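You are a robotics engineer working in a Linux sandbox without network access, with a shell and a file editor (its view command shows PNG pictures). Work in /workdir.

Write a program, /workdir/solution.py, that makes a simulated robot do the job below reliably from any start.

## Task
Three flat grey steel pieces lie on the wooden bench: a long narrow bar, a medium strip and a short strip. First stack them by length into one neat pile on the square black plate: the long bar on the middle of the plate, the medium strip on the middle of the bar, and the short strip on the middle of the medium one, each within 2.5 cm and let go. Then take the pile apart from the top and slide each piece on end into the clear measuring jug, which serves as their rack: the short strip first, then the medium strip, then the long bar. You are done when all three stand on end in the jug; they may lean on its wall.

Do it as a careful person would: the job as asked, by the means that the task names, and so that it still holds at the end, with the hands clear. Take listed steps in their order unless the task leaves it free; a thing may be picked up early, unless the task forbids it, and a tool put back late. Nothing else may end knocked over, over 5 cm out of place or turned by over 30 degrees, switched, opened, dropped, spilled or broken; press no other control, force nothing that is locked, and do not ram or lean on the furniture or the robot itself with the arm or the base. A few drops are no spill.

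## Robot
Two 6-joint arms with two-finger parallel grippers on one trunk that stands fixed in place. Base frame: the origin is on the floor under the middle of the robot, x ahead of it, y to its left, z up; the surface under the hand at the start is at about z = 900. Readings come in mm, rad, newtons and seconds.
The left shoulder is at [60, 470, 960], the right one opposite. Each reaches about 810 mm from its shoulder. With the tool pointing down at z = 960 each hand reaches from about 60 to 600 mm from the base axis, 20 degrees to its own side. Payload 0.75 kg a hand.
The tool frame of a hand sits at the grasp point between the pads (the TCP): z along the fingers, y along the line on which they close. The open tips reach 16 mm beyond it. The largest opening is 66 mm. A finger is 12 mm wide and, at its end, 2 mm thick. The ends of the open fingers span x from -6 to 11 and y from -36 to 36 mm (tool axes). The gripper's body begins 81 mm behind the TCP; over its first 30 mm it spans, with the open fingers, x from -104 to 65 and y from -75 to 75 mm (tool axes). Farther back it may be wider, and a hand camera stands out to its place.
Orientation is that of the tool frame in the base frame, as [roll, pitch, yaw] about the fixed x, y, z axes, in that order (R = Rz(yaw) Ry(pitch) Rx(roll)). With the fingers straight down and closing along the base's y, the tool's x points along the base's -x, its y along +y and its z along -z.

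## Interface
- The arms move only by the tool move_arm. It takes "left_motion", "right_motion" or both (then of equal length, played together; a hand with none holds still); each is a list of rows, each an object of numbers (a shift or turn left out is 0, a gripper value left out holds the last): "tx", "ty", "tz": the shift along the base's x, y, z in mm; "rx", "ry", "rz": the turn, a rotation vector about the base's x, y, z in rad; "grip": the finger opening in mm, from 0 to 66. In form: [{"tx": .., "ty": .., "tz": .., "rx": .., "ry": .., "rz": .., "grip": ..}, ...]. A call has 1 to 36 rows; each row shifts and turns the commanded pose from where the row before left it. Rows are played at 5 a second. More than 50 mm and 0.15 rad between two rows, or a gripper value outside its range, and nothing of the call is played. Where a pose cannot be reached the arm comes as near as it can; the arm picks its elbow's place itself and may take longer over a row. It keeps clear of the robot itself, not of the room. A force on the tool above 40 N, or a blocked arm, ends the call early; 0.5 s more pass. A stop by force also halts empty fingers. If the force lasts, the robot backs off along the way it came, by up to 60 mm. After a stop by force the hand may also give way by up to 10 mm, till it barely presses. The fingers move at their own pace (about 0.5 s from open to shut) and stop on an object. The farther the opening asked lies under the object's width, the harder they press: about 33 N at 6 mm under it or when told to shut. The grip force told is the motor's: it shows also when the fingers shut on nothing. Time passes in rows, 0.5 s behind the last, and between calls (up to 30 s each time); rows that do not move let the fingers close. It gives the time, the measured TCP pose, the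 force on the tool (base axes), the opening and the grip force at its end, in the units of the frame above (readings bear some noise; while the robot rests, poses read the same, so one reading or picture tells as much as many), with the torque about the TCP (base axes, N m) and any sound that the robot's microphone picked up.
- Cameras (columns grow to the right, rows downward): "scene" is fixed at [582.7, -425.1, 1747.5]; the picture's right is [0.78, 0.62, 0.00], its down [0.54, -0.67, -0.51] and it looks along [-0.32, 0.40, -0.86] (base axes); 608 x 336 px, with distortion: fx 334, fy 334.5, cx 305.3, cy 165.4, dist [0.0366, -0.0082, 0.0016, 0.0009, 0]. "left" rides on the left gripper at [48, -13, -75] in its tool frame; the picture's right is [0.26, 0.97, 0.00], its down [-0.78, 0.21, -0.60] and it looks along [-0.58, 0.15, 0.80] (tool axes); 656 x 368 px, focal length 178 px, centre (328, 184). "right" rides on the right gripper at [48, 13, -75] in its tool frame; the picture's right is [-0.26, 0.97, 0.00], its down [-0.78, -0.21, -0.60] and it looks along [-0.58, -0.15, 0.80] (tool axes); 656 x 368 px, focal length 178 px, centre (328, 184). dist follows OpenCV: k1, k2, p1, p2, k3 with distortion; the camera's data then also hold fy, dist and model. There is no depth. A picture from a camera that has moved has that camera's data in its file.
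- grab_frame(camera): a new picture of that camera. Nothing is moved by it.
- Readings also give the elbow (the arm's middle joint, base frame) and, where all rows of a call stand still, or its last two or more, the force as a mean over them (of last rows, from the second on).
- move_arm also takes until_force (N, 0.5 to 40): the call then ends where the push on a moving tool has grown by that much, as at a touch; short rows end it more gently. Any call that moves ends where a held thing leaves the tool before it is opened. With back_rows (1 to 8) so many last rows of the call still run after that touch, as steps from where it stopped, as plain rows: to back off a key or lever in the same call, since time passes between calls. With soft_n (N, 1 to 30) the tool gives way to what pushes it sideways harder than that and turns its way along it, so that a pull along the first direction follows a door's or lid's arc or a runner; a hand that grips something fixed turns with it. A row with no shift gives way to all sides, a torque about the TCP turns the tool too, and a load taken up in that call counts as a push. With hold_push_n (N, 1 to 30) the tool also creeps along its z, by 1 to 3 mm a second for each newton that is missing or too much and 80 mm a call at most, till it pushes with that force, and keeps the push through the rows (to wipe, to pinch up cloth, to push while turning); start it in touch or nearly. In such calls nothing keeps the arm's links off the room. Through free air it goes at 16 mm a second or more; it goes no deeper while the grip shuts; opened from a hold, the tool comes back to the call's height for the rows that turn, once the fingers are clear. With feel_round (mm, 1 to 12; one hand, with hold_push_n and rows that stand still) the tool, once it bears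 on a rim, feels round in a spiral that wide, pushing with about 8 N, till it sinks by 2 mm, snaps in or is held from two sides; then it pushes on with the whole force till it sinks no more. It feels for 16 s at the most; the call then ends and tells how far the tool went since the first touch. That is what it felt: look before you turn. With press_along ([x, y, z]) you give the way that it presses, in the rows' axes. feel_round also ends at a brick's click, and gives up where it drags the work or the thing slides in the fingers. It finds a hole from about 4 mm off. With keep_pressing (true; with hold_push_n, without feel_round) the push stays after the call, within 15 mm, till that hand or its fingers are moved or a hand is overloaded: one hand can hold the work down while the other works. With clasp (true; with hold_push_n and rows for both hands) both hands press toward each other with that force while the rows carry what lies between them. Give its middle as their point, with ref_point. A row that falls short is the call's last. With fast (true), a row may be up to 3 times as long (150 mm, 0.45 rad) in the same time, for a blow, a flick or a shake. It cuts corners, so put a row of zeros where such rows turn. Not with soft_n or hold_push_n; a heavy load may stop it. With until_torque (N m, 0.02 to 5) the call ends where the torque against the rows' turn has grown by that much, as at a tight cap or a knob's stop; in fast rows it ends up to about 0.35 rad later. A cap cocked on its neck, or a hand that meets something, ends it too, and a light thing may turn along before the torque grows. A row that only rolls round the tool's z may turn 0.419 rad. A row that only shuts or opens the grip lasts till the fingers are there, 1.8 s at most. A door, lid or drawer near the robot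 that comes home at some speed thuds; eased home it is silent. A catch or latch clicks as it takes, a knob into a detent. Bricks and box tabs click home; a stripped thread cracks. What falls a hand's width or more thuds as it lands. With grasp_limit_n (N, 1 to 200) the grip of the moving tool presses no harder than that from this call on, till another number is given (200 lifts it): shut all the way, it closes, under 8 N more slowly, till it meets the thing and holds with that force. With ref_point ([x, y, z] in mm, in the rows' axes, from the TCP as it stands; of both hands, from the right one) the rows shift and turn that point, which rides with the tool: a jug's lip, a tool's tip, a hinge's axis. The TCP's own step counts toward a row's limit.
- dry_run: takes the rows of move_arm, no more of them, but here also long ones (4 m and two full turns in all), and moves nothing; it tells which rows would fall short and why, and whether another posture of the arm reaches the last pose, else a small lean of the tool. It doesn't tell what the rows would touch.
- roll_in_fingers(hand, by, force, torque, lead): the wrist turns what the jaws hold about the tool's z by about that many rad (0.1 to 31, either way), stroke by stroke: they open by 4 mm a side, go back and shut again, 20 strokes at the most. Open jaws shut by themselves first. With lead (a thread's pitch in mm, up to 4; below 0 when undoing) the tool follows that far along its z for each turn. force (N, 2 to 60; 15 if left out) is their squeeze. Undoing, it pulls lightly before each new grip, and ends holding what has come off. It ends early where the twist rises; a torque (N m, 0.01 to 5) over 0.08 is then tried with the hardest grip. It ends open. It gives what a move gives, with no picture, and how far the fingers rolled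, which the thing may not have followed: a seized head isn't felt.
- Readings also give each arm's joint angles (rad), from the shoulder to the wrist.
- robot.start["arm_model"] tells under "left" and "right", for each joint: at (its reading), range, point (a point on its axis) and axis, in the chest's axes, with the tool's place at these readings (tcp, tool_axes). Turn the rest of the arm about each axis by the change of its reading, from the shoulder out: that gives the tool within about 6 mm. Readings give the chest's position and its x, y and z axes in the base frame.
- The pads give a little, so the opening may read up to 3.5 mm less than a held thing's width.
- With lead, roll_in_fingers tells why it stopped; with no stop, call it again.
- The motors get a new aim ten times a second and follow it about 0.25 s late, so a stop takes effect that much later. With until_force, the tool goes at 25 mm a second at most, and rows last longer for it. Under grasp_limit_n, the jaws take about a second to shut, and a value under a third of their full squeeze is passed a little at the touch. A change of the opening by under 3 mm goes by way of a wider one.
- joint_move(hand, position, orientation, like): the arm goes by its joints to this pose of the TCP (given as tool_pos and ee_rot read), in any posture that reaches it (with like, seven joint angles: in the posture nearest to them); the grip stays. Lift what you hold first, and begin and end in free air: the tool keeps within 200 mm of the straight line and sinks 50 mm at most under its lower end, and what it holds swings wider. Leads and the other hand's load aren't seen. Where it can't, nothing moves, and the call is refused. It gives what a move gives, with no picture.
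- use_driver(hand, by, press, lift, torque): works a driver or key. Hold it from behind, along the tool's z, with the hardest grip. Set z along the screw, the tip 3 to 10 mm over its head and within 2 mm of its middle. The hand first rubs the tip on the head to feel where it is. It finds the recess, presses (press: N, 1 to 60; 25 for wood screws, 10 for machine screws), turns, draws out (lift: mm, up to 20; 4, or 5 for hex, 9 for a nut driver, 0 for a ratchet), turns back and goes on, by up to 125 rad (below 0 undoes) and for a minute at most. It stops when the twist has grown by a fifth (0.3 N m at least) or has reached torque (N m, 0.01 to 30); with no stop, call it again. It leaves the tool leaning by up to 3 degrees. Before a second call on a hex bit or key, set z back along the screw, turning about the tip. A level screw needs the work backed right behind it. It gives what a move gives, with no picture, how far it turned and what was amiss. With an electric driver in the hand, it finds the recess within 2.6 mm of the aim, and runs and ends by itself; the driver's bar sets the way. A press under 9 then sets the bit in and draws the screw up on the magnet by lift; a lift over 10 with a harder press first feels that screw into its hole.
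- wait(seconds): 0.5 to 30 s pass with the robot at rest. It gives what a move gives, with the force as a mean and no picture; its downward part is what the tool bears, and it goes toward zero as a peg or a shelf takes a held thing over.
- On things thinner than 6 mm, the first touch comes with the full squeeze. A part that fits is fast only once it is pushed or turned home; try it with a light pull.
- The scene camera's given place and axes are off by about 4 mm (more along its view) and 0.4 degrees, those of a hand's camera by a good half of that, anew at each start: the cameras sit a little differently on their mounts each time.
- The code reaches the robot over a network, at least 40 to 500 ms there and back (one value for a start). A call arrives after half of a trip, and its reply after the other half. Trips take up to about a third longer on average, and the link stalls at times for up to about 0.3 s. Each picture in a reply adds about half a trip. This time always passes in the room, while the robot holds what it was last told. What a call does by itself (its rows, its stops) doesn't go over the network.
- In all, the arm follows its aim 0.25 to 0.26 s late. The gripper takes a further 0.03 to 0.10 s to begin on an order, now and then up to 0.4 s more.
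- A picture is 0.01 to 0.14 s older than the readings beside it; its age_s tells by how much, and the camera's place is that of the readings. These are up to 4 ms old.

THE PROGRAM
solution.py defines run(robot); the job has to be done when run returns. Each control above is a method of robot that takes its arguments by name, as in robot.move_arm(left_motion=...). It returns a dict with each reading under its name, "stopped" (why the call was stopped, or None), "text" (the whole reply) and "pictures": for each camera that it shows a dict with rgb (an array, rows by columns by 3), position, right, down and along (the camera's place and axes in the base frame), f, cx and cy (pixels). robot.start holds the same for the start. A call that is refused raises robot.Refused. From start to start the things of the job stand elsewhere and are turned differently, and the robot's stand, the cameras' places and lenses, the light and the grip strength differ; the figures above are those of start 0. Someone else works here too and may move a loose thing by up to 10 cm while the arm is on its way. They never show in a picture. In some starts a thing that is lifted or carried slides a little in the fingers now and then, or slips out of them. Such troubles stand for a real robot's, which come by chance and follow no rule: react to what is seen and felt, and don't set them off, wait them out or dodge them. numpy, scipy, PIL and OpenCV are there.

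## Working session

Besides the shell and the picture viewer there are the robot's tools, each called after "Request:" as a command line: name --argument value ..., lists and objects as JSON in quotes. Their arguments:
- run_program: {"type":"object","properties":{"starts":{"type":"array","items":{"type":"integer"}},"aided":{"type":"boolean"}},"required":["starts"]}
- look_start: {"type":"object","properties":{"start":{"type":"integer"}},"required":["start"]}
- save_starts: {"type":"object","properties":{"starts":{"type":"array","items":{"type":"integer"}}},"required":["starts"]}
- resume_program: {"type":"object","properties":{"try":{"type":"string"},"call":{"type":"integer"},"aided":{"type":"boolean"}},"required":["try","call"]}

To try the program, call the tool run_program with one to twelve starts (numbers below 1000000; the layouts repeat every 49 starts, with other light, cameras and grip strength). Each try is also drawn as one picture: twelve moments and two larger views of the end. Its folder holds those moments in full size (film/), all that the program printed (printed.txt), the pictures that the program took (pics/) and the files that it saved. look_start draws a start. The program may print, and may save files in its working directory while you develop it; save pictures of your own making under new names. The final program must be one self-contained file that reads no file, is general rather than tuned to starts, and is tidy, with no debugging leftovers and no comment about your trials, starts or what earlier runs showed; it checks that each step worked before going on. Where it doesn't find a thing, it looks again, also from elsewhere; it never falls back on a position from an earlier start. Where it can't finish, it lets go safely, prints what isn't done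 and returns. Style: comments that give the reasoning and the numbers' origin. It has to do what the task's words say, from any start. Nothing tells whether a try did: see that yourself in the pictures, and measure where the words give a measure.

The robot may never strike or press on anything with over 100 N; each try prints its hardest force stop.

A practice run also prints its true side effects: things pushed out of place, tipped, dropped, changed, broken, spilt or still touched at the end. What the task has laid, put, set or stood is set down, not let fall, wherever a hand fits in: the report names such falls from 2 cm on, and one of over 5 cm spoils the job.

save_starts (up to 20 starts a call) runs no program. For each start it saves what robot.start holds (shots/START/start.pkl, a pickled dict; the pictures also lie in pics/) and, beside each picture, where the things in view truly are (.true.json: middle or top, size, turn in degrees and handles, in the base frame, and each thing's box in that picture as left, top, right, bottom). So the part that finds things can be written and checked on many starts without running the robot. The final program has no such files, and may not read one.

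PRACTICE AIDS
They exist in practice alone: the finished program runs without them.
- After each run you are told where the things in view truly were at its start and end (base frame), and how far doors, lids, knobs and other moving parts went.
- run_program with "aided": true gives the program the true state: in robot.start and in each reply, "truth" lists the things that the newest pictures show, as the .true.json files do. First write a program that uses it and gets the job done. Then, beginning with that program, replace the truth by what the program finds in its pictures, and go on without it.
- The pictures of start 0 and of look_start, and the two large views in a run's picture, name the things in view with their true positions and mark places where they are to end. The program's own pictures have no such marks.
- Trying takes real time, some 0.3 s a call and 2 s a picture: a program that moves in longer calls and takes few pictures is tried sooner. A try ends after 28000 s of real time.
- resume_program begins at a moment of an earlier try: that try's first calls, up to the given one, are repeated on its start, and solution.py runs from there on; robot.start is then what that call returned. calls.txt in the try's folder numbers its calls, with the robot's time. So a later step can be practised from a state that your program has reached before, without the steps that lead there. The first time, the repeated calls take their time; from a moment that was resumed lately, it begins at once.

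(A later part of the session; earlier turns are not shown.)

View /workdir/dev/a.png

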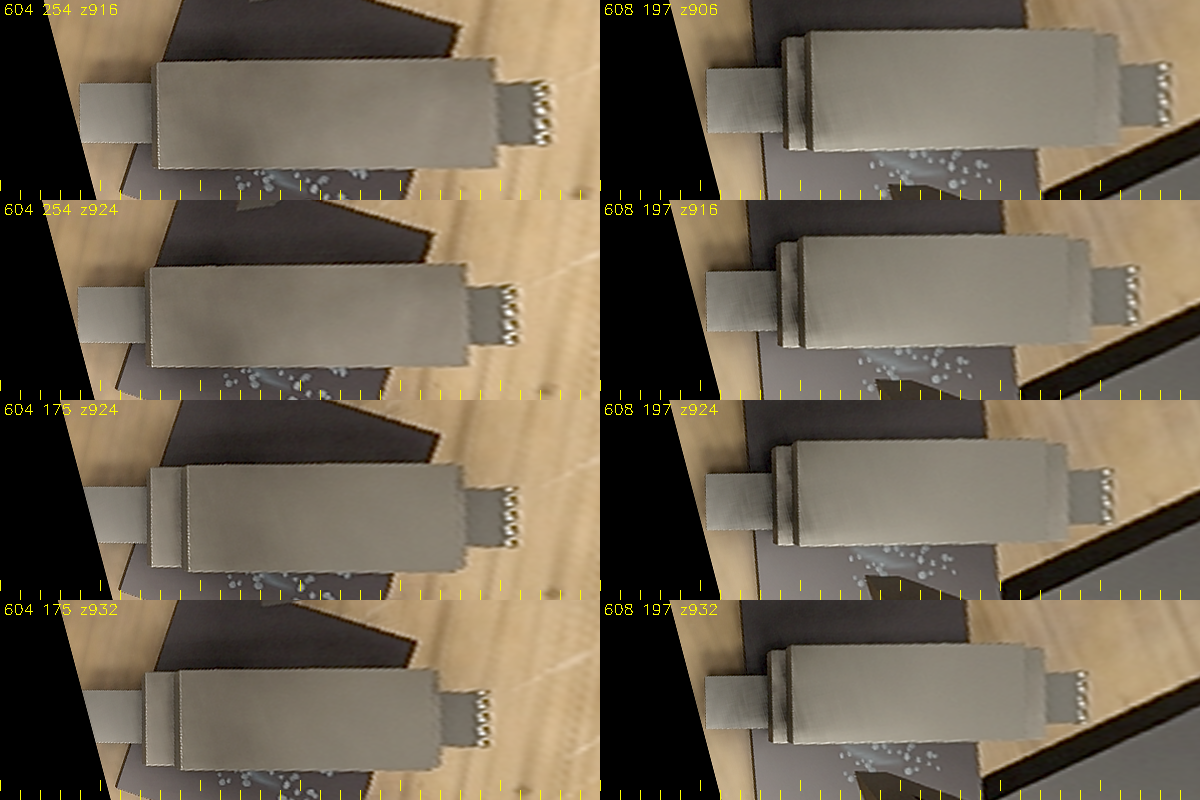

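View /workdir/dev/end.png

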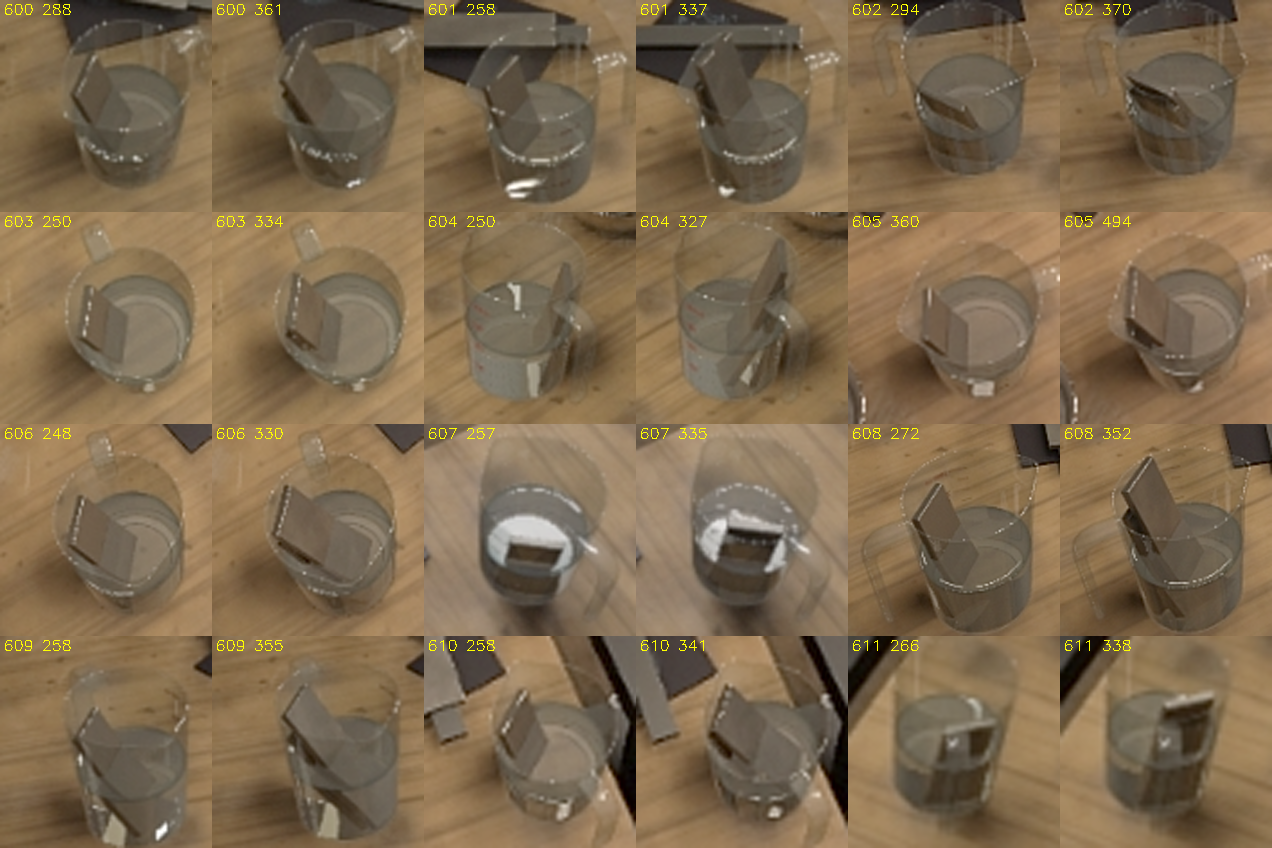

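```bash
cd /workdir && sed -n 1,330p src/p4.py
```

```text
# ------------------------------------------------------------------------------------ moving

FIRM = 200.0  # as a limit on the grip this means none
# Grips under which a piece swivels, yet which bear five times its weight.
LOOSE = {SHORT: 12.0, MEDIUM: 14.0, BAR: 15.0}


class Hand:
    """Moves one arm through true poses.

    Rows shift the arm's aim, and a joint follows only once the aim leads it by enough to overcome
    its friction; on turning back that costs up to 25 mm at the hand. So the rows add that lead, and
    each call starts from the pose that was read, which makes up for what the last one has missed.
    """

    def __init__(self, robot, planner, side):
        self.robot, self.planner, self.world, self.side = robot, planner, planner.world, side
        self.arm, self.width = self.world.arms[side], robot.start[side + "_gripper_width"]
        self.asked_width = self.width
        self.aim = self.angles + self.slack(self.angles)[1]
        self.home = planner.home(side)

    @property
    def pose(self):
        return self.world.true_pose(self.side, self.world.readings[self.side])

    @property
    def held(self):
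        return self.world.loads[self.side]

    @held.setter
    def held(self, held):
        self.world.loads[self.side] = held

    @property
    def angles(self):
        return self.arm.joints(self.world.readings[self.side])

    @property
    def excess(self):
        """By how much the load is more than the shoulder lifts, in N m."""
        return self.arm.burden(self.pose, WEIGHT[self.held.name] if self.held else 0.0) - LIFTS

    def slack(self, angles):
        """The lead that sets each joint moving, and the sag; both as the joint readings show them.

        The shoulder's grow with the reach and the load. The leads are taken a sixth short, so as not to overshoot.
        """
        reach = length((self.arm.wrist(self.arm.tool(angles)) - self.arm.shoulder)[:2]) / 600
        return (np.array([3.1, 3.5 + (22 if self.held else 18) * reach, 8.0, 3.0, 4.2, 3.4]) / 1000,
                np.array([0, (49 if self.held else 34) * reach, 0, 0, 0, 0]) / 1000)

    def call(self, rows, driven=0.0, **options):
        """Play rows, and return why they were stopped, if they were.

        `driven` is 1 or -1 for each joint that the rows end by turning that way.
        """
        try:
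            reply = self.robot.move_arm(**{self.side + "_motion": rows}, **options)
        except self.robot.Refused as refusal:
            raise Stuck(f"a move was refused: {refusal}")
        stopped = reply["stopped"]
        if stopped:  # give the fingers time to shut, if they have lost their load
            reply = self.robot.wait(seconds=1)
        self.world.readings = {side: arm.reading(reply) for side, arm in self.world.arms.items()}
        self.width = reply[self.side + "_gripper_width"]
        band, sag = self.slack(self.angles)
        lead = self.aim - self.angles - sag
        # A shoulder that cannot lift keeps its aim, or each call would raise that further.
        overtaxed = (np.arange(6) == 1) & (lead > band) & (self.excess > 0.1)
        lead = np.select([overtaxed, driven != 0], [lead, driven * band], np.clip(lead, -band, band))
        self.aim = self.angles + sag + (-band if stopped else lead)
        if self.held and not self.holds(self.held.name):
            name = self.held.name
            self.world.lose(name, (self.pose @ self.held.frame)[:3, 3])
            self.held = None
            raise Stuck(f"the {name} has slipped out of the fingers")
        return stopped

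    def holds(self, name):
        return -6 < self.width - SIZE[name][1] < 4  # the pads give by up to 3.5

    def grip(self, opening, force=FIRM):
        self.asked_width = float(min(opening, OPEN))
        for _ in range(3):
            if not self.call([{"grip": self.asked_width}], grasp_limit_n=force):
                return
        raise Stuck(f"the {self.side} hand's fingers keep being stopped")

    def advance(self, poses, **options):
        """Go through as many of the poses as fit into a call. Returns their number, or 0 on a stop."""
        angles, rows, count = self.angles, [], 0
        lead = self.aim - angles - self.slack(angles)[1]
        for goal in self.world.joints(self.side, np.asarray(poses)):
            if goal[2] < min(16 * DEG, angles[2] - DEG):
                raise Stuck(f"the {self.side} arm does not reach so far")
            band, sag = self.slack(goal)
            # The lead swings over gradually, so that a joint that all but rests is not shaken.
            lead = np.clip(lead + 6 * (goal - angles), -band, band)
            start, angles, self.aim = self.aim, goal, goal + sag + lead
            twist = twist_between(self.arm.tool(start), self.arm.tool(self.aim))
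            # A stretched arm turns its joints slowly, or their drag would read as a collision.
            pace = np.interp(goal[2] / DEG, [40, 55, 70], [0.022, 0.05, 0.2])
            parts = 1 + int(min(max(length(twist[:3]) / 45, length(twist[3:]) / 0.14,
                                    np.abs(self.aim - start)[:3].max() / pace), 11))
            rows += [dict(zip(("tx", "ty", "tz", "rx", "ry", "rz"), (twist / parts).tolist()))] * parts
            count += 1
            if len(rows) > 24:
                break
        stopped = self.call(rows, np.trunc(lead / band), **options)
        return 0 if stopped or apart(self.pose, poses[count - 1]) > 50 else count

    def play(self, poses):
        """Go through the poses. Friction alone can stop a stretched arm, so it takes six stops to give up."""
        poses, stops = np.asarray(poses), 0
        while len(poses):
            count = self.advance(poses)
            if not count:
                stops, count = stops + 1, np.argmin(apart(poses, self.pose))
            if stops == 6:
                raise Stuck(f"the {self.side} arm is blocked")
            poses = poses[count:]

    def follow(self, way, stride):
        """Go along closely spaced poses, at most `stride` a row, and slower at the ends."""
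        steps = strides(way)
        distance, rows = np.r_[0, np.cumsum(steps)], np.r_[0, np.cumsum(steps / stride)]
        part = np.linspace(0, 1, 2 + int(1.4 * rows[-1]))[1:]
        index = np.searchsorted(rows, rows[-1] * (part - 0.4 * np.sin(2 * np.pi * part) / (2 * np.pi)) - 1e-6)
        # The first and last 40 mm are calls of their own, since the tight spots lie there.
        for chunk in np.split(way[index], np.searchsorted(distance[index], [40, max(distance[-1] - 40, 40)])):
            if len(chunk):
                self.play(chunk)

    def slide(self, shift, stride=12.0):
        """Go in a straight line."""
        way = shifted(self.pose, np.linspace(0, 1, 60)[:, None] * shift)
        self.follow(way, stride)
        self.settle(way[-1], 8.0)

    def settle(self, goal, tolerance=2.0):
        for _ in range(8):
            if apart(self.pose, goal) < tolerance:
                break
            self.play([goal])

    def travel(self, goal):
        way = self.planner.route(self.side, self.pose, goal, self.held, self.width)
        room = self.planner.room(self.side, way[1::4], self.width, self.held)
        self.follow(way, np.repeat(np.clip(room / 2.5, 10, 24 if self.held else 36), 4))
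        self.settle(goal, 6.0)

    def back_off(self):
        """Draw back along the fingers. A load too far out is first slid in; 35 mm take off 1 N m."""
        if self.excess > 0:
            self.slide(5 * UP - heading(self.angles[0]) * (35 * self.excess + 4), 5.0)
        self.slide(-HOVER * self.pose[:3, 2])

    def park(self):
        if length((self.pose - self.home)[:3, 3]) > 60:
            self.travel(self.home)

    def lower(self, way, probe, beyond, push=3.5):
        """Lower the tool's point `probe` until something bears it, or to `beyond` under its goal.

        `way` gives the pose for each height over the goal. The force reading is mostly friction,
        so a touch is told by the hand staying `push` mm behind its aim, which presses with 2 N a mm.
        Returns the height of the touch over the goal, or None.
        """
        def height(T):
            return carry(T, probe[None])[0, 2] - carry(way(0.0), probe[None])[0, 2]

        now, lost = height(self.pose), 0.0
        while now > 0.6 - beyond:
            step = min(2.5 if lost else np.clip(now - 6, 2.5, 10.0), now + beyond)
            stopped = not self.advance([way(now - step)])
            gone, now = now - height(self.pose), height(self.pose)
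            lost = lost + step - gone if gone < 0.6 * step else 0.0
            # A touch that comes too early has to prove itself by more of a push.
            if step <= 2.5 and gone < 0.35 * step and lost > max(push, min(now, 11)):
                if not stopped:  # a stop has taken the push off already
                    self.call([{"tz": float(lost - 1)}])
                return now
        return None

    def descend(self, goal, beyond):
        """Like lower, along the fingers to the pose `goal`, and straight down past it."""
        def way(height):
            return backed_off(goal, height / -goal[2, 2]) if height > 0 else shifted(goal, UP * height)

        return self.lower(way, Held.TIPS, beyond)

    def picture(self):
        data = self.robot.grab_frame(camera=self.side)["pictures"][self.side]
        return Picture(self.side, data, self.width, self.held)

    def look(self, wanted=()):
        """Learn from a picture, and return which of the wanted things it shows."""
        picture = self.picture()
        if self.held and self.held.hangs:
            self.gauge(picture)
        return self.world.study(picture, wanted)

    def gauge(self, picture):
        """See how the load hangs, and return whether it shows. If not, it is taken to hang as before."""
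        gauged = self.world.gauge(picture, self.held)
        picture.held = self.held = gauged or self.held
        return gauged is not None


# ----------------------------------------------------------------------------------- the job

# The job is given up when a step takes so many handlings, or goes wrong so often running in the same way.
HANDLINGS, REPEATS = 40, 6
UNDER = {BAR: PLATE, MEDIUM: BAR, SHORT: MEDIUM}
ENTRY = JUG_RIM + 30 - JUG_FLOOR  # the height over the jug's floor at which a piece waits


class Job:
    """The steps of the job. Each acts on what was last seen, and raises Stuck if that proves wrong."""

    def __init__(self, robot):
        self.robot = robot
        self.world = World({side: Arm(side, robot.start) for side in ("left", "right")})
        self.world.readings = {side: arm.reading(robot.start) for side, arm in self.world.arms.items()}
        self.planner = Planner(self.world, robot.start["pictures"])
        self.hands = {side: Hand(robot, self.planner, side) for side in self.world.arms}
        self.pile_was_built, self.racked = False, []
        self.racking = None  # the arm that fills the jug, and its heading
        self.at_jug = None  # the piece that was last taken there
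        self.missed_at = np.zeros(3)
        self.handle_doubt = 8  # so many of the handle's 72 bearings may stay open

    def use(self, side):
        """The hand on that side, with the other one out of its way."""
        for hand in self.hands.values():
            if hand.side != side:
                hand.park()
        return self.hands.get(side)

    # -- looking

    def overview(self, wanted):
        picture = Picture("scene", self.robot.grab_frame(camera="scene")["pictures"]["scene"])
        seen = self.world.study(picture, wanted)
        if self.planner.bare is None:
            self.planner.map_bench(picture)
        return seen

    def inspect(self, side, point, wanted, views):
        """Look at a point with a hand's camera, from elsewhere than the `views` had so far."""
        hand = self.hands[side]
        view = self.planner.viewpoint(side, np.array([*point[:2], BENCH + 20]), hand.held, hand.width, views)
        if view is None:
            return set()
        views.append(view)
        self.use(side).travel(view)
        return hand.look(wanted)

    def take_stock(self):
        """Find all things that are not in the jug: by the scene camera, else by those of the hands."""
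        world, jug = self.world, self.world.place(JUG)
        self.use(None)
        world.doubt(PIECES)
        # What is known goes from the bottom up. Of the rest the shortest goes first, for it could
        # pass for a longer one where it ends against something dark.
        wanted = [name for name in dict.fromkeys([*world.lying, PLATE, SHORT, MEDIUM, BAR, JUG])
                  if name not in self.racked]
        seen = self.overview(wanted)

        def missing():  # what lies under a piece that was seen needs no proof of its own
            return [name for name in wanted if name not in seen and name not in self.racked and not (
                name in world.flat_things() and seen.intersection(world.lying_on(name)))]

        def search(name):
            for side, view in self.planner.lookouts(name) if name in missing() else ():
                self.use(side).travel(view)
                seen.update(self.hands[side].look(missing()))
                if len(world.album) > 2:
                    seen.update(world.untangle(missing()))
                if name not in missing():
                    break

        for name in missing():
            if world.place(name).any():
                search(name)
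        # A piece that was lost over the jug and does not lie beside it is in it.
        name = self.at_jug
        if name in missing() and length((world.place(name) - [jug, world.place(JUG)])[:, :2]).min() < RIM_RADIUS + 20:
            self.racked.append(name)
            world.jug_content = max(world.jug_content, JUG_FLOOR + SIZE[name][0])
            world.lose(name)
        if self.pile_was_built and PLATE in missing():  # it has served its purpose
            wanted.remove(PLATE)
        for name in missing():
            world.lose(name)
        if missing():
            self.use(None)
            seen |= self.overview(missing())
        for name in missing():
            search(name)
        if missing():
            raise Stuck("not found: " + ", ".join(missing()))

    def survey(self):
        """Find the things, and let each hand see them, which shows how its arm errs."""
        self.take_stock()
        world = self.world
        for side in ("right", "left"):
            views, shoulder = [], world.arms[side].shoulder
            for name in sorted(world.flat_things(), key=lambda n: length((world.place(n) - shoulder)[:2])):
                if len(views) < 2:
                    self.inspect(side, world.place(name), [], views)
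        self.study_jug()
        return True

    def study_jug(self):
        """Look at the jug from several sides, until it is clear where its handle points."""
        world, views, seen = self.world, [], set()
        near, far = sorted(self.hands, key=lambda s: length((world.place(JUG) - world.arms[s].shoulder)[:2]))
        for side in (near, near, near, far, far):
            if world.handle_bearings().sum() <= self.handle_doubt:
                return
            seen |= self.inspect(side, world.place(JUG), [JUG], views)
            if len(views) > 1 and not seen:
                world.lose(JUG)
                raise Stuck("the jug does not stand where it seemed to")
        self.handle_doubt = world.handle_bearings().sum() + 4  # more looks would tell no more
```

Request:
run_program --starts '[612,613,614,615,616,617,618,619,620,621,622,623]'

```text
start 612: the program ran to its end; ended at 254 s after 160 calls; force stops 0; side effects: none; picture: runs/056_start612/film.png
truly, at the start (base frame, mm): sawn flat bar middle [349.0, -127.0, 905.0], turned 180.0 degrees; scaly cover plate middle [390.0, -14.0, 903.0], turned 180.0 degrees; long butt strip middle [367.0, -278.0, 904.0], turned 180.0 degrees; short butt strip middle [476.0, 342.0, 904.0], turned 180.0 degrees; jug top [381.0, 156.0, 904.0], turned 164.0 degrees; water jug middle [367.0, 160.0, 972.0], turned 164.0 degrees
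truly, at the end (base frame, mm): sawn flat bar middle [392.0, -13.0, 911.0], turned 180.0 degrees; scaly cover plate middle [390.0, -14.0, 903.0], turned 180.0 degrees; long butt strip middle [395.0, -14.0, 920.0], turned 180.0 degrees; short butt strip middle [366.0, 238.0, 904.0], turned 179.0 degrees; vice jaw middle [255.0, 670.0, 970.0], slid to -0.0 (shut 0.0, open 80.0); vice screw bar middle [180.0, 670.0, 946.0], turned to -0.0 degrees (shut 0.0, open 200.0)
truly, parts that move: vice jaw slides from 0 (shut) to 80 (open) mm: -0 at the start, -0 to -0 on the way, -0 at the end; vice screw bar turns from 0 (shut) to 200 (open) degrees: -0 at the start, -0 to -0 on the way, -0 at the end; right fitting bench drawer slides from 0 (shut) to 415 (open) mm: 0 at the start, 0 to 0 on the way, 0 at the end
Trying again: the short strip has slipped out of the fingers.
Trying again: the left hand cannot get to its place.
Trying again: the left hand cannot get to its place.
Trying again: the left hand cannot get to its place.
Trying again: the left hand cannot get to its place.
Trying again: the left hand cannot get to its place.
Given up: the left hand cannot get to its place. Not done: building the pile, standing the short strip in the jug, standing the medium strip in the jug, standing the long bar in the jug.

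start 613: the program ran to its end; ended at 434 s after 382 calls; force stops 0; side effects: none; picture: runs/056_start613/film.png
truly, at the start (base frame, mm): sawn flat bar middle [439.0, -81.0, 905.0], turned 180.0 degrees; scaly cover plate middle [406.0, 40.0, 903.0], turned -18.0 degrees; long butt strip middle [349.0, -206.0, 904.0], turned 180.0 degrees; short butt strip middle [531.0, 341.0, 904.0], turned 180.0 degrees; water jug middle [339.0, 273.0, 972.0], turned -100.0 degrees
truly, at the end (base frame, mm): sawn flat bar middle [349.0, 274.0, 1004.0], turned 145.0 degrees; scaly cover plate middle [406.0, 40.0, 903.0], turned -18.0 degrees; long butt strip middle [357.0, 274.0, 976.0], turned 145.0 degrees; short butt strip middle [365.0, 270.0, 963.0], turned -35.0 degrees; water jug middle [339.0, 272.0, 972.0], turned -101.0 degrees
truly, parts that move: vice jaw slides from 0 (shut) to 80 (open) mm: -0 at the start, -0 to -0 on the way, -0 at the end; left fitting bench drawer slides from 0 (shut) to 415 (open) mm: 0 at the start, 0 to 0 on the way, 0 at the end; right fitting bench drawer slides from 0 (shut) to 415 (open) mm: 0 at the start, 0 to 0 on the way, 0 at the end
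Trying again: the medium strip does not lie as it did.
Done: the pile was built, and all three pieces stand in the jug.

start 614: the program ran to its end; ended at 425 s after 383 calls; force stops 0; side effects: none; picture: runs/056_start614/film.png
truly, at the start (base frame, mm): sawn flat bar middle [478.0, -208.0, 905.0], turned -180.0 degrees; scaly cover plate middle [319.0, -73.0, 903.0], turned -4.0 degrees; long butt strip middle [379.0, -378.0, 904.0], turned -180.0 degrees; short butt strip middle [477.0, 230.0, 904.0], turned -180.0 degrees; water jug middle [490.0, 48.0, 972.0], turned -107.0 degrees
truly, at the end (base frame, mm): sawn flat bar middle [507.0, 43.0, 1002.0], turned 138.0 degrees; scaly cover plate middle [319.0, -73.0, 903.0], turned -4.0 degrees; long butt strip middle [504.0, 50.0, 971.0], turned 137.0 degrees; short butt strip middle [509.0, 45.0, 959.0], turned -45.0 degrees
truly, parts that move: vice jaw slides from 0 (shut) to 80 (open) mm: -0 at the start, -0 to -0 on the way, -0 at the end; vice screw bar turns from 0 (shut) to 200 (open) degrees: -0 at the start, -0 to -0 on the way, -0 at the end
Done: the pile was built, and all three pieces stand in the jug.

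start 615: the program ran to its end; ended at 613 s after 523 calls; force stops 0; side effects: none; picture: runs/056_start615/film.png
truly, at the start (base frame, mm): sawn flat bar middle [347.0, -61.0, 905.0], turned 180.0 degrees; scaly cover plate middle [493.0, 69.0, 903.0], turned 136.0 degrees; long butt strip middle [379.0, -164.0, 904.0], turned 180.0 degrees; short butt strip middle [389.0, 390.0, 904.0], turned 180.0 degrees; water jug middle [435.0, 241.0, 972.0], turned 0.0 degrees; steel offcut middle [737.0, 183.0, 918.0], turned -110.0 degrees; steel offcut middle [735.0, 137.0, 918.0], turned 30.0 degrees; safety goggles middle [760.0, 400.0, 937.0], turned -90.0 degrees
truly, at the end (base frame, mm): sawn flat bar middle [437.0, 227.0, 1010.0], turned 148.0 degrees; scaly cover plate middle [493.0, 68.0, 903.0], turned 136.0 degrees; long butt strip middle [439.0, 227.0, 977.0], turned 148.0 degrees; short butt strip middle [447.0, 225.0, 963.0], turned -32.0 degrees; vice jaw middle [255.0, 720.0, 970.0], slid to -0.0 (shut 0.0, open 80.0); vice screw bar middle [180.0, 720.0, 946.0], turned to -0.0 degrees (shut 0.0, open 200.0); water jug middle [435.0, 241.0, 972.0], turned 0.0 degrees
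truly, parts that move: vice jaw slides from 0 (shut) to 80 (open) mm: -0 at the start, -0 to -0 on the way, -0 at the end; vice screw bar turns from 0 (shut) to 200 (open) degrees: -0 at the start, -0 to -0 on the way, -0 at the end
Trying again: the medium strip has slipped out of the fingers.
Trying again: the long bar has slipped out of the fingers.
Done: the pile was built, and all three pieces stand in the jug.

start 616: the program ran to its end; ended at 455 s after 367 calls; force stops 0; side effects: none; picture: runs/056_start616/film.png
truly, at the start (base frame, mm): sawn flat bar middle [413.0, -200.0, 905.0], turned 180.0 degrees; scaly cover plate middle [393.0, -82.0, 903.0], turned -3.0 degrees; long butt strip middle [424.0, -262.0, 904.0], turned 180.0 degrees; short butt strip middle [463.0, 281.0, 904.0], turned 180.0 degrees; water jug middle [502.0, 127.0, 972.0], turned 7.0 degrees; right fitting bench drawer middle [498.0, -129.0, 778.0], slid to 0.0 (shut 0.0, open 415.0)
truly, at the end (base frame, mm): sawn flat bar middle [504.0, 105.0, 1002.0], turned 141.0 degrees; scaly cover plate middle [393.0, -82.0, 903.0], turned -3.0 degrees; long butt strip middle [500.0, 112.0, 971.0], turned 141.0 degrees; short butt strip middle [518.0, 98.0, 963.0], turned -39.0 degrees; vice jaw middle [305.0, 820.0, 970.0], slid to -0.0 (shut 0.0, open 80.0); vice screw bar middle [230.0, 820.0, 946.0], turned to -0.0 degrees (shut 0.0, open 200.0)
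truly, parts that move: right fitting bench drawer slides from 0 (shut) to 415 (open) mm: 0 at the start, 0 to 0 on the way, 0 at the end; vice jaw slides from 0 (shut) to 80 (open) mm: -0 at the start, -0 to -0 on the way, -0 at the end; vice screw bar turns from 0 (shut) to 200 (open) degrees: -0 at the start, -0 to -0 on the way, -0 at the end; left fitting bench drawer slides from 0 (shut) to 415 (open) mm: 0 at the start, 0 to 0 on the way, 0 at the end
Done: the pile was built, and all three pieces stand in the jug.

start 617: the program ran to its end; ended at 617 s after 499 calls; force stops 0; side effects: none; picture: runs/056_start617/film.png
truly, at the start (base frame, mm): sawn flat bar middle [487.0, -178.0, 905.0], turned -180.0 degrees; scaly cover plate middle [518.0, 59.0, 903.0], turned -70.0 degrees; long butt strip middle [501.0, -270.0, 904.0], turned -180.0 degrees; short butt strip middle [564.0, 368.0, 904.0], turned -180.0 degrees; water jug middle [382.0, 300.0, 972.0], turned 133.0 degrees
truly, at the end (base frame, mm): sawn flat bar middle [425.0, 291.0, 1011.0], turned 174.0 degrees; scaly cover plate middle [518.0, 59.0, 903.0], turned -70.0 degrees; long butt strip middle [425.0, 290.0, 977.0], turned 174.0 degrees; short butt strip middle [431.0, 279.0, 963.0], turned -6.0 degrees; vice jaw middle [305.0, 770.0, 970.0], slid to -0.0 (shut 0.0, open 80.0); vice screw bar middle [230.0, 770.0, 946.0], turned to -0.0 degrees (shut 0.0, open 200.0); water jug middle [387.0, 300.0, 972.0], turned 134.0 degrees
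truly, parts that move: vice jaw slides from 0 (shut) to 80 (open) mm: -0 at the start, -0 to -0 on the way, -0 at the end; vice screw bar turns from 0 (shut) to 200 (open) degrees: -0 at the start, -0 to -0 on the way, -0 at the end; left fitting bench drawer slides from 0 (shut) to 415 (open) mm: 0 at the start, 0 to 0 on the way, 0 at the end; right fitting bench drawer slides from 0 (shut) to 415 (open) mm: 0 at the start, 0 to 0 on the way, 0 at the end
Trying again: the medium strip does not lie as it did.
Done: the pile was built, and all three pieces stand in the jug.

start 618: the program ran to its end; ended at 596 s after 518 calls; force stops 0; side effects: none; picture: runs/056_start618/film.png
truly, at the start (base frame, mm): sawn flat bar middle [544.0, -132.0, 905.0], turned 180.0 degrees; scaly cover plate middle [513.0, 51.0, 903.0], turned -107.0 degrees; long butt strip middle [486.0, -199.0, 904.0], turned 180.0 degrees; short butt strip middle [520.0, 406.0, 904.0], turned 180.0 degrees; water jug middle [472.0, 234.0, 972.0], turned -17.0 degrees
truly, at the end (base frame, mm): sawn flat bar middle [473.0, 224.0, 1002.0], turned 147.0 degrees; scaly cover plate middle [513.0, 51.0, 903.0], turned -107.0 degrees; long butt strip middle [470.0, 232.0, 971.0], turned 147.0 degrees; short butt strip middle [487.0, 220.0, 963.0], turned -33.0 degrees; vice jaw middle [255.0, 770.0, 970.0], slid to -0.0 (shut 0.0, open 80.0); vice screw bar middle [180.0, 770.0, 946.0], turned to -0.0 degrees (shut 0.0, open 200.0); water jug middle [477.0, 230.0, 972.0], turned -21.0 degrees
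truly, parts that move: vice jaw slides from 0 (shut) to 80 (open) mm: -0 at the start, -0 to -0 on the way, -0 at the end; vice screw bar turns from 0 (shut) to 200 (open) degrees: -0 at the start, -0 to -0 on the way, -0 at the end
Trying again: the short strip has slipped out of the fingers.
Done: the pile was built, and all three pieces stand in the jug.

start 619: the program ran to its end; ended at 555 s after 429 calls; force stops 1, the hardest at 40 N; side effects: none; picture: runs/056_start619/film.png
truly, at the start (base frame, mm): sawn flat bar middle [493.0, -184.0, 905.0], turned 180.0 degrees; scaly cover plate middle [415.0, -55.0, 903.0], turned 8.0 degrees; long butt strip middle [318.0, -248.0, 904.0], turned 180.0 degrees; short butt strip middle [408.0, 340.0, 904.0], turned 180.0 degrees; water jug middle [443.0, 190.0, 972.0], turned -64.0 degrees
truly, at the end (base frame, mm): sawn flat bar middle [463.0, 188.0, 1010.0], turned 156.0 degrees; scaly cover plate middle [415.0, -55.0, 903.0], turned 8.0 degrees; long butt strip middle [462.0, 189.0, 976.0], turned 156.0 degrees; short butt strip middle [469.0, 189.0, 963.0], turned -24.0 degrees; sanding block middle [637.0, -400.0, 915.0], turned 180.0 degrees; water jug middle [450.0, 187.0, 972.0], turned -62.0 degrees
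truly, parts that move: vice jaw slides from 0 (shut) to 80 (open) mm: -0 at the start, -0 to -0 on the way, -0 at the end; vice screw bar turns from 0 (shut) to 200 (open) degrees: -0 at the start, -0 to -0 on the way, -0 at the end
Done: the pile was built, and all three pieces stand in the jug.

start 620: the program ran to its end; ended at 681 s after 649 calls; force stops 0; side effects: none; picture: runs/056_start620/film.png
truly, at the start (base frame, mm): sawn flat bar middle [511.0, -278.0, 905.0], turned -180.0 degrees; scaly cover plate middle [525.0, -123.0, 903.0], turned 27.0 degrees; long butt strip middle [495.0, -432.0, 904.0], turned -180.0 degrees; short butt strip middle [473.0, 171.0, 904.0], turned -180.0 degrees; jug top [480.0, 60.0, 904.0], turned 0.0 degrees; water jug middle [495.0, 60.0, 972.0], turned 0.0 degrees
truly, at the end (base frame, mm): sawn flat bar middle [492.0, 48.0, 1002.0], turned 135.0 degrees; scaly cover plate middle [525.0, -123.0, 903.0], turned 27.0 degrees; long butt strip middle [488.0, 54.0, 971.0], turned 135.0 degrees; short butt strip middle [504.0, 37.0, 963.0], turned -45.0 degrees
truly, parts that move: vice jaw slides from 0 (shut) to 80 (open) mm: -0 at the start, -0 to -0 on the way, -0 at the end; vice screw bar turns from 0 (shut) to 200 (open) degrees: -0 at the start, -0 to -0 on the way, -0 at the end
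Done: the pile was built, and all three pieces stand in the jug.

start 621: the program ran to its end; ended at 409 s after 361 calls; force stops 0; side effects: none; picture: runs/056_start621/film.png
truly, at the start (base frame, mm): sawn flat bar middle [401.0, -116.0, 905.0], turned 180.0 degrees; scaly cover plate middle [373.0, 60.0, 903.0], turned 118.0 degrees; long butt strip middle [441.0, -171.0, 904.0], turned 180.0 degrees; short butt strip middle [301.0, 337.0, 904.0], turned 180.0 degrees; water jug middle [509.0, 243.0, 972.0], turned 10.0 degrees; steel offcut middle [735.0, 237.0, 918.0], turned 30.0 degrees
truly, at the end (base frame, mm): sawn flat bar middle [517.0, 220.0, 1010.0], turned 140.0 degrees; scaly cover plate middle [373.0, 60.0, 903.0], turned 118.0 degrees; long butt strip middle [516.0, 218.0, 977.0], turned 141.0 degrees; short butt strip middle [527.0, 216.0, 964.0], turned -39.0 degrees; water jug middle [516.0, 239.0, 972.0], turned 11.0 degrees
truly, parts that move: vice jaw slides from 0 (shut) to 80 (open) mm: -0 at the start, -0 to -0 on the way, -0 at the end; right fitting bench drawer slides from 0 (shut) to 415 (open) mm: 0 at the start, 0 to 0 on the way, 0 at the end; vice screw bar turns from 0 (shut) to 200 (open) degrees: -0 at the start, -0 to -0 on the way, -0 at the end
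Done: the pile was built, and all three pieces stand in the jug.

start 622: the program ran to its end; ended at 558 s after 436 calls; force stops 0; side effects: none; picture: runs/056_start622/film.png
truly, at the start (base frame, mm): sawn flat bar middle [565.0, -152.0, 905.0], turned 180.0 degrees; scaly cover plate middle [471.0, -23.0, 903.0], turned -122.0 degrees; long butt strip middle [436.0, -250.0, 904.0], turned 180.0 degrees; short butt strip middle [365.0, 324.0, 904.0], turned 180.0 degrees; water jug middle [532.0, 214.0, 972.0], turned -98.0 degrees
truly, at the end (base frame, mm): sawn flat bar middle [549.0, 218.0, 1002.0], turned 152.0 degrees; scaly cover plate middle [471.0, -23.0, 903.0], turned -122.0 degrees; long butt strip middle [545.0, 224.0, 971.0], turned 152.0 degrees
truly, parts that move: vice jaw slides from 0 (shut) to 80 (open) mm: -0 at the start, -0 to -0 on the way, -0 at the end; vice screw bar turns from 0 (shut) to 200 (open) degrees: -0 at the start, -0 to -0 on the way, -0 at the end; left fitting bench drawer slides from 0 (shut) to 415 (open) mm: 0 at the start, 0 to 0 on the way, 0 at the end
Trying again: the medium strip has slipped out of the fingers.
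Done: the pile was built, and all three pieces stand in the jug.

start 623: the program ran to its end; ended at 652 s after 468 calls; force stops 0; side effects: none; picture: runs/056_start623/film.png
truly, at the start (base frame, mm): sawn flat bar middle [393.0, -145.0, 905.0], turned 180.0 degrees; scaly cover plate middle [468.0, -28.0, 903.0], turned -13.0 degrees; long butt strip middle [553.0, -258.0, 904.0], turned 180.0 degrees; short butt strip middle [476.0, 374.0, 904.0], turned 180.0 degrees; water jug middle [505.0, 237.0, 972.0], turned 12.0 degrees; left fitting bench drawer middle [499.0, 329.0, 778.0], slid to 0.0 (shut 0.0, open 415.0); right fitting bench drawer middle [498.0, -329.0, 778.0], slid to 0.0 (shut 0.0, open 415.0)
truly, at the end (base frame, mm): sawn flat bar middle [504.0, 220.0, 1002.0], turned 154.0 degrees; scaly cover plate middle [468.0, -28.0, 903.0], turned -13.0 degrees; long butt strip middle [499.0, 227.0, 971.0], turned 153.0 degrees; short butt strip middle [518.0, 217.0, 963.0], turned -27.0 degrees; vice jaw middle [305.0, 620.0, 970.0], slid to -0.0 (shut 0.0, open 80.0); vice screw bar middle [230.0, 620.0, 946.0], turned to -0.0 degrees (shut 0.0, open 200.0); water jug middle [506.0, 235.0, 972.0], turned 14.0 degrees
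truly, parts that move: left fitting bench drawer slides from 0 (shut) to 415 (open) mm: 0 at the start, 0 to 0 on the way, 0 at the end; right fitting bench drawer slides from 0 (shut) to 415 (open) mm: 0 at the start, 0 to 0 on the way, 0 at the end; vice jaw slides from 0 (shut) to 80 (open) mm: -0 at the start, -0 to -0 on the way, -0 at the end; vice screw bar turns from 0 (shut) to 200 (open) degrees: -0 at the start, -0 to -0 on the way, -0 at the end
Trying again: the medium strip has slipped out of the fingers.
Trying again: the medium strip has slipped out of the fingers.
Trying again: the short strip does not lie as it did.
Done: the pile was built, and all three pieces stand in the jug.
```

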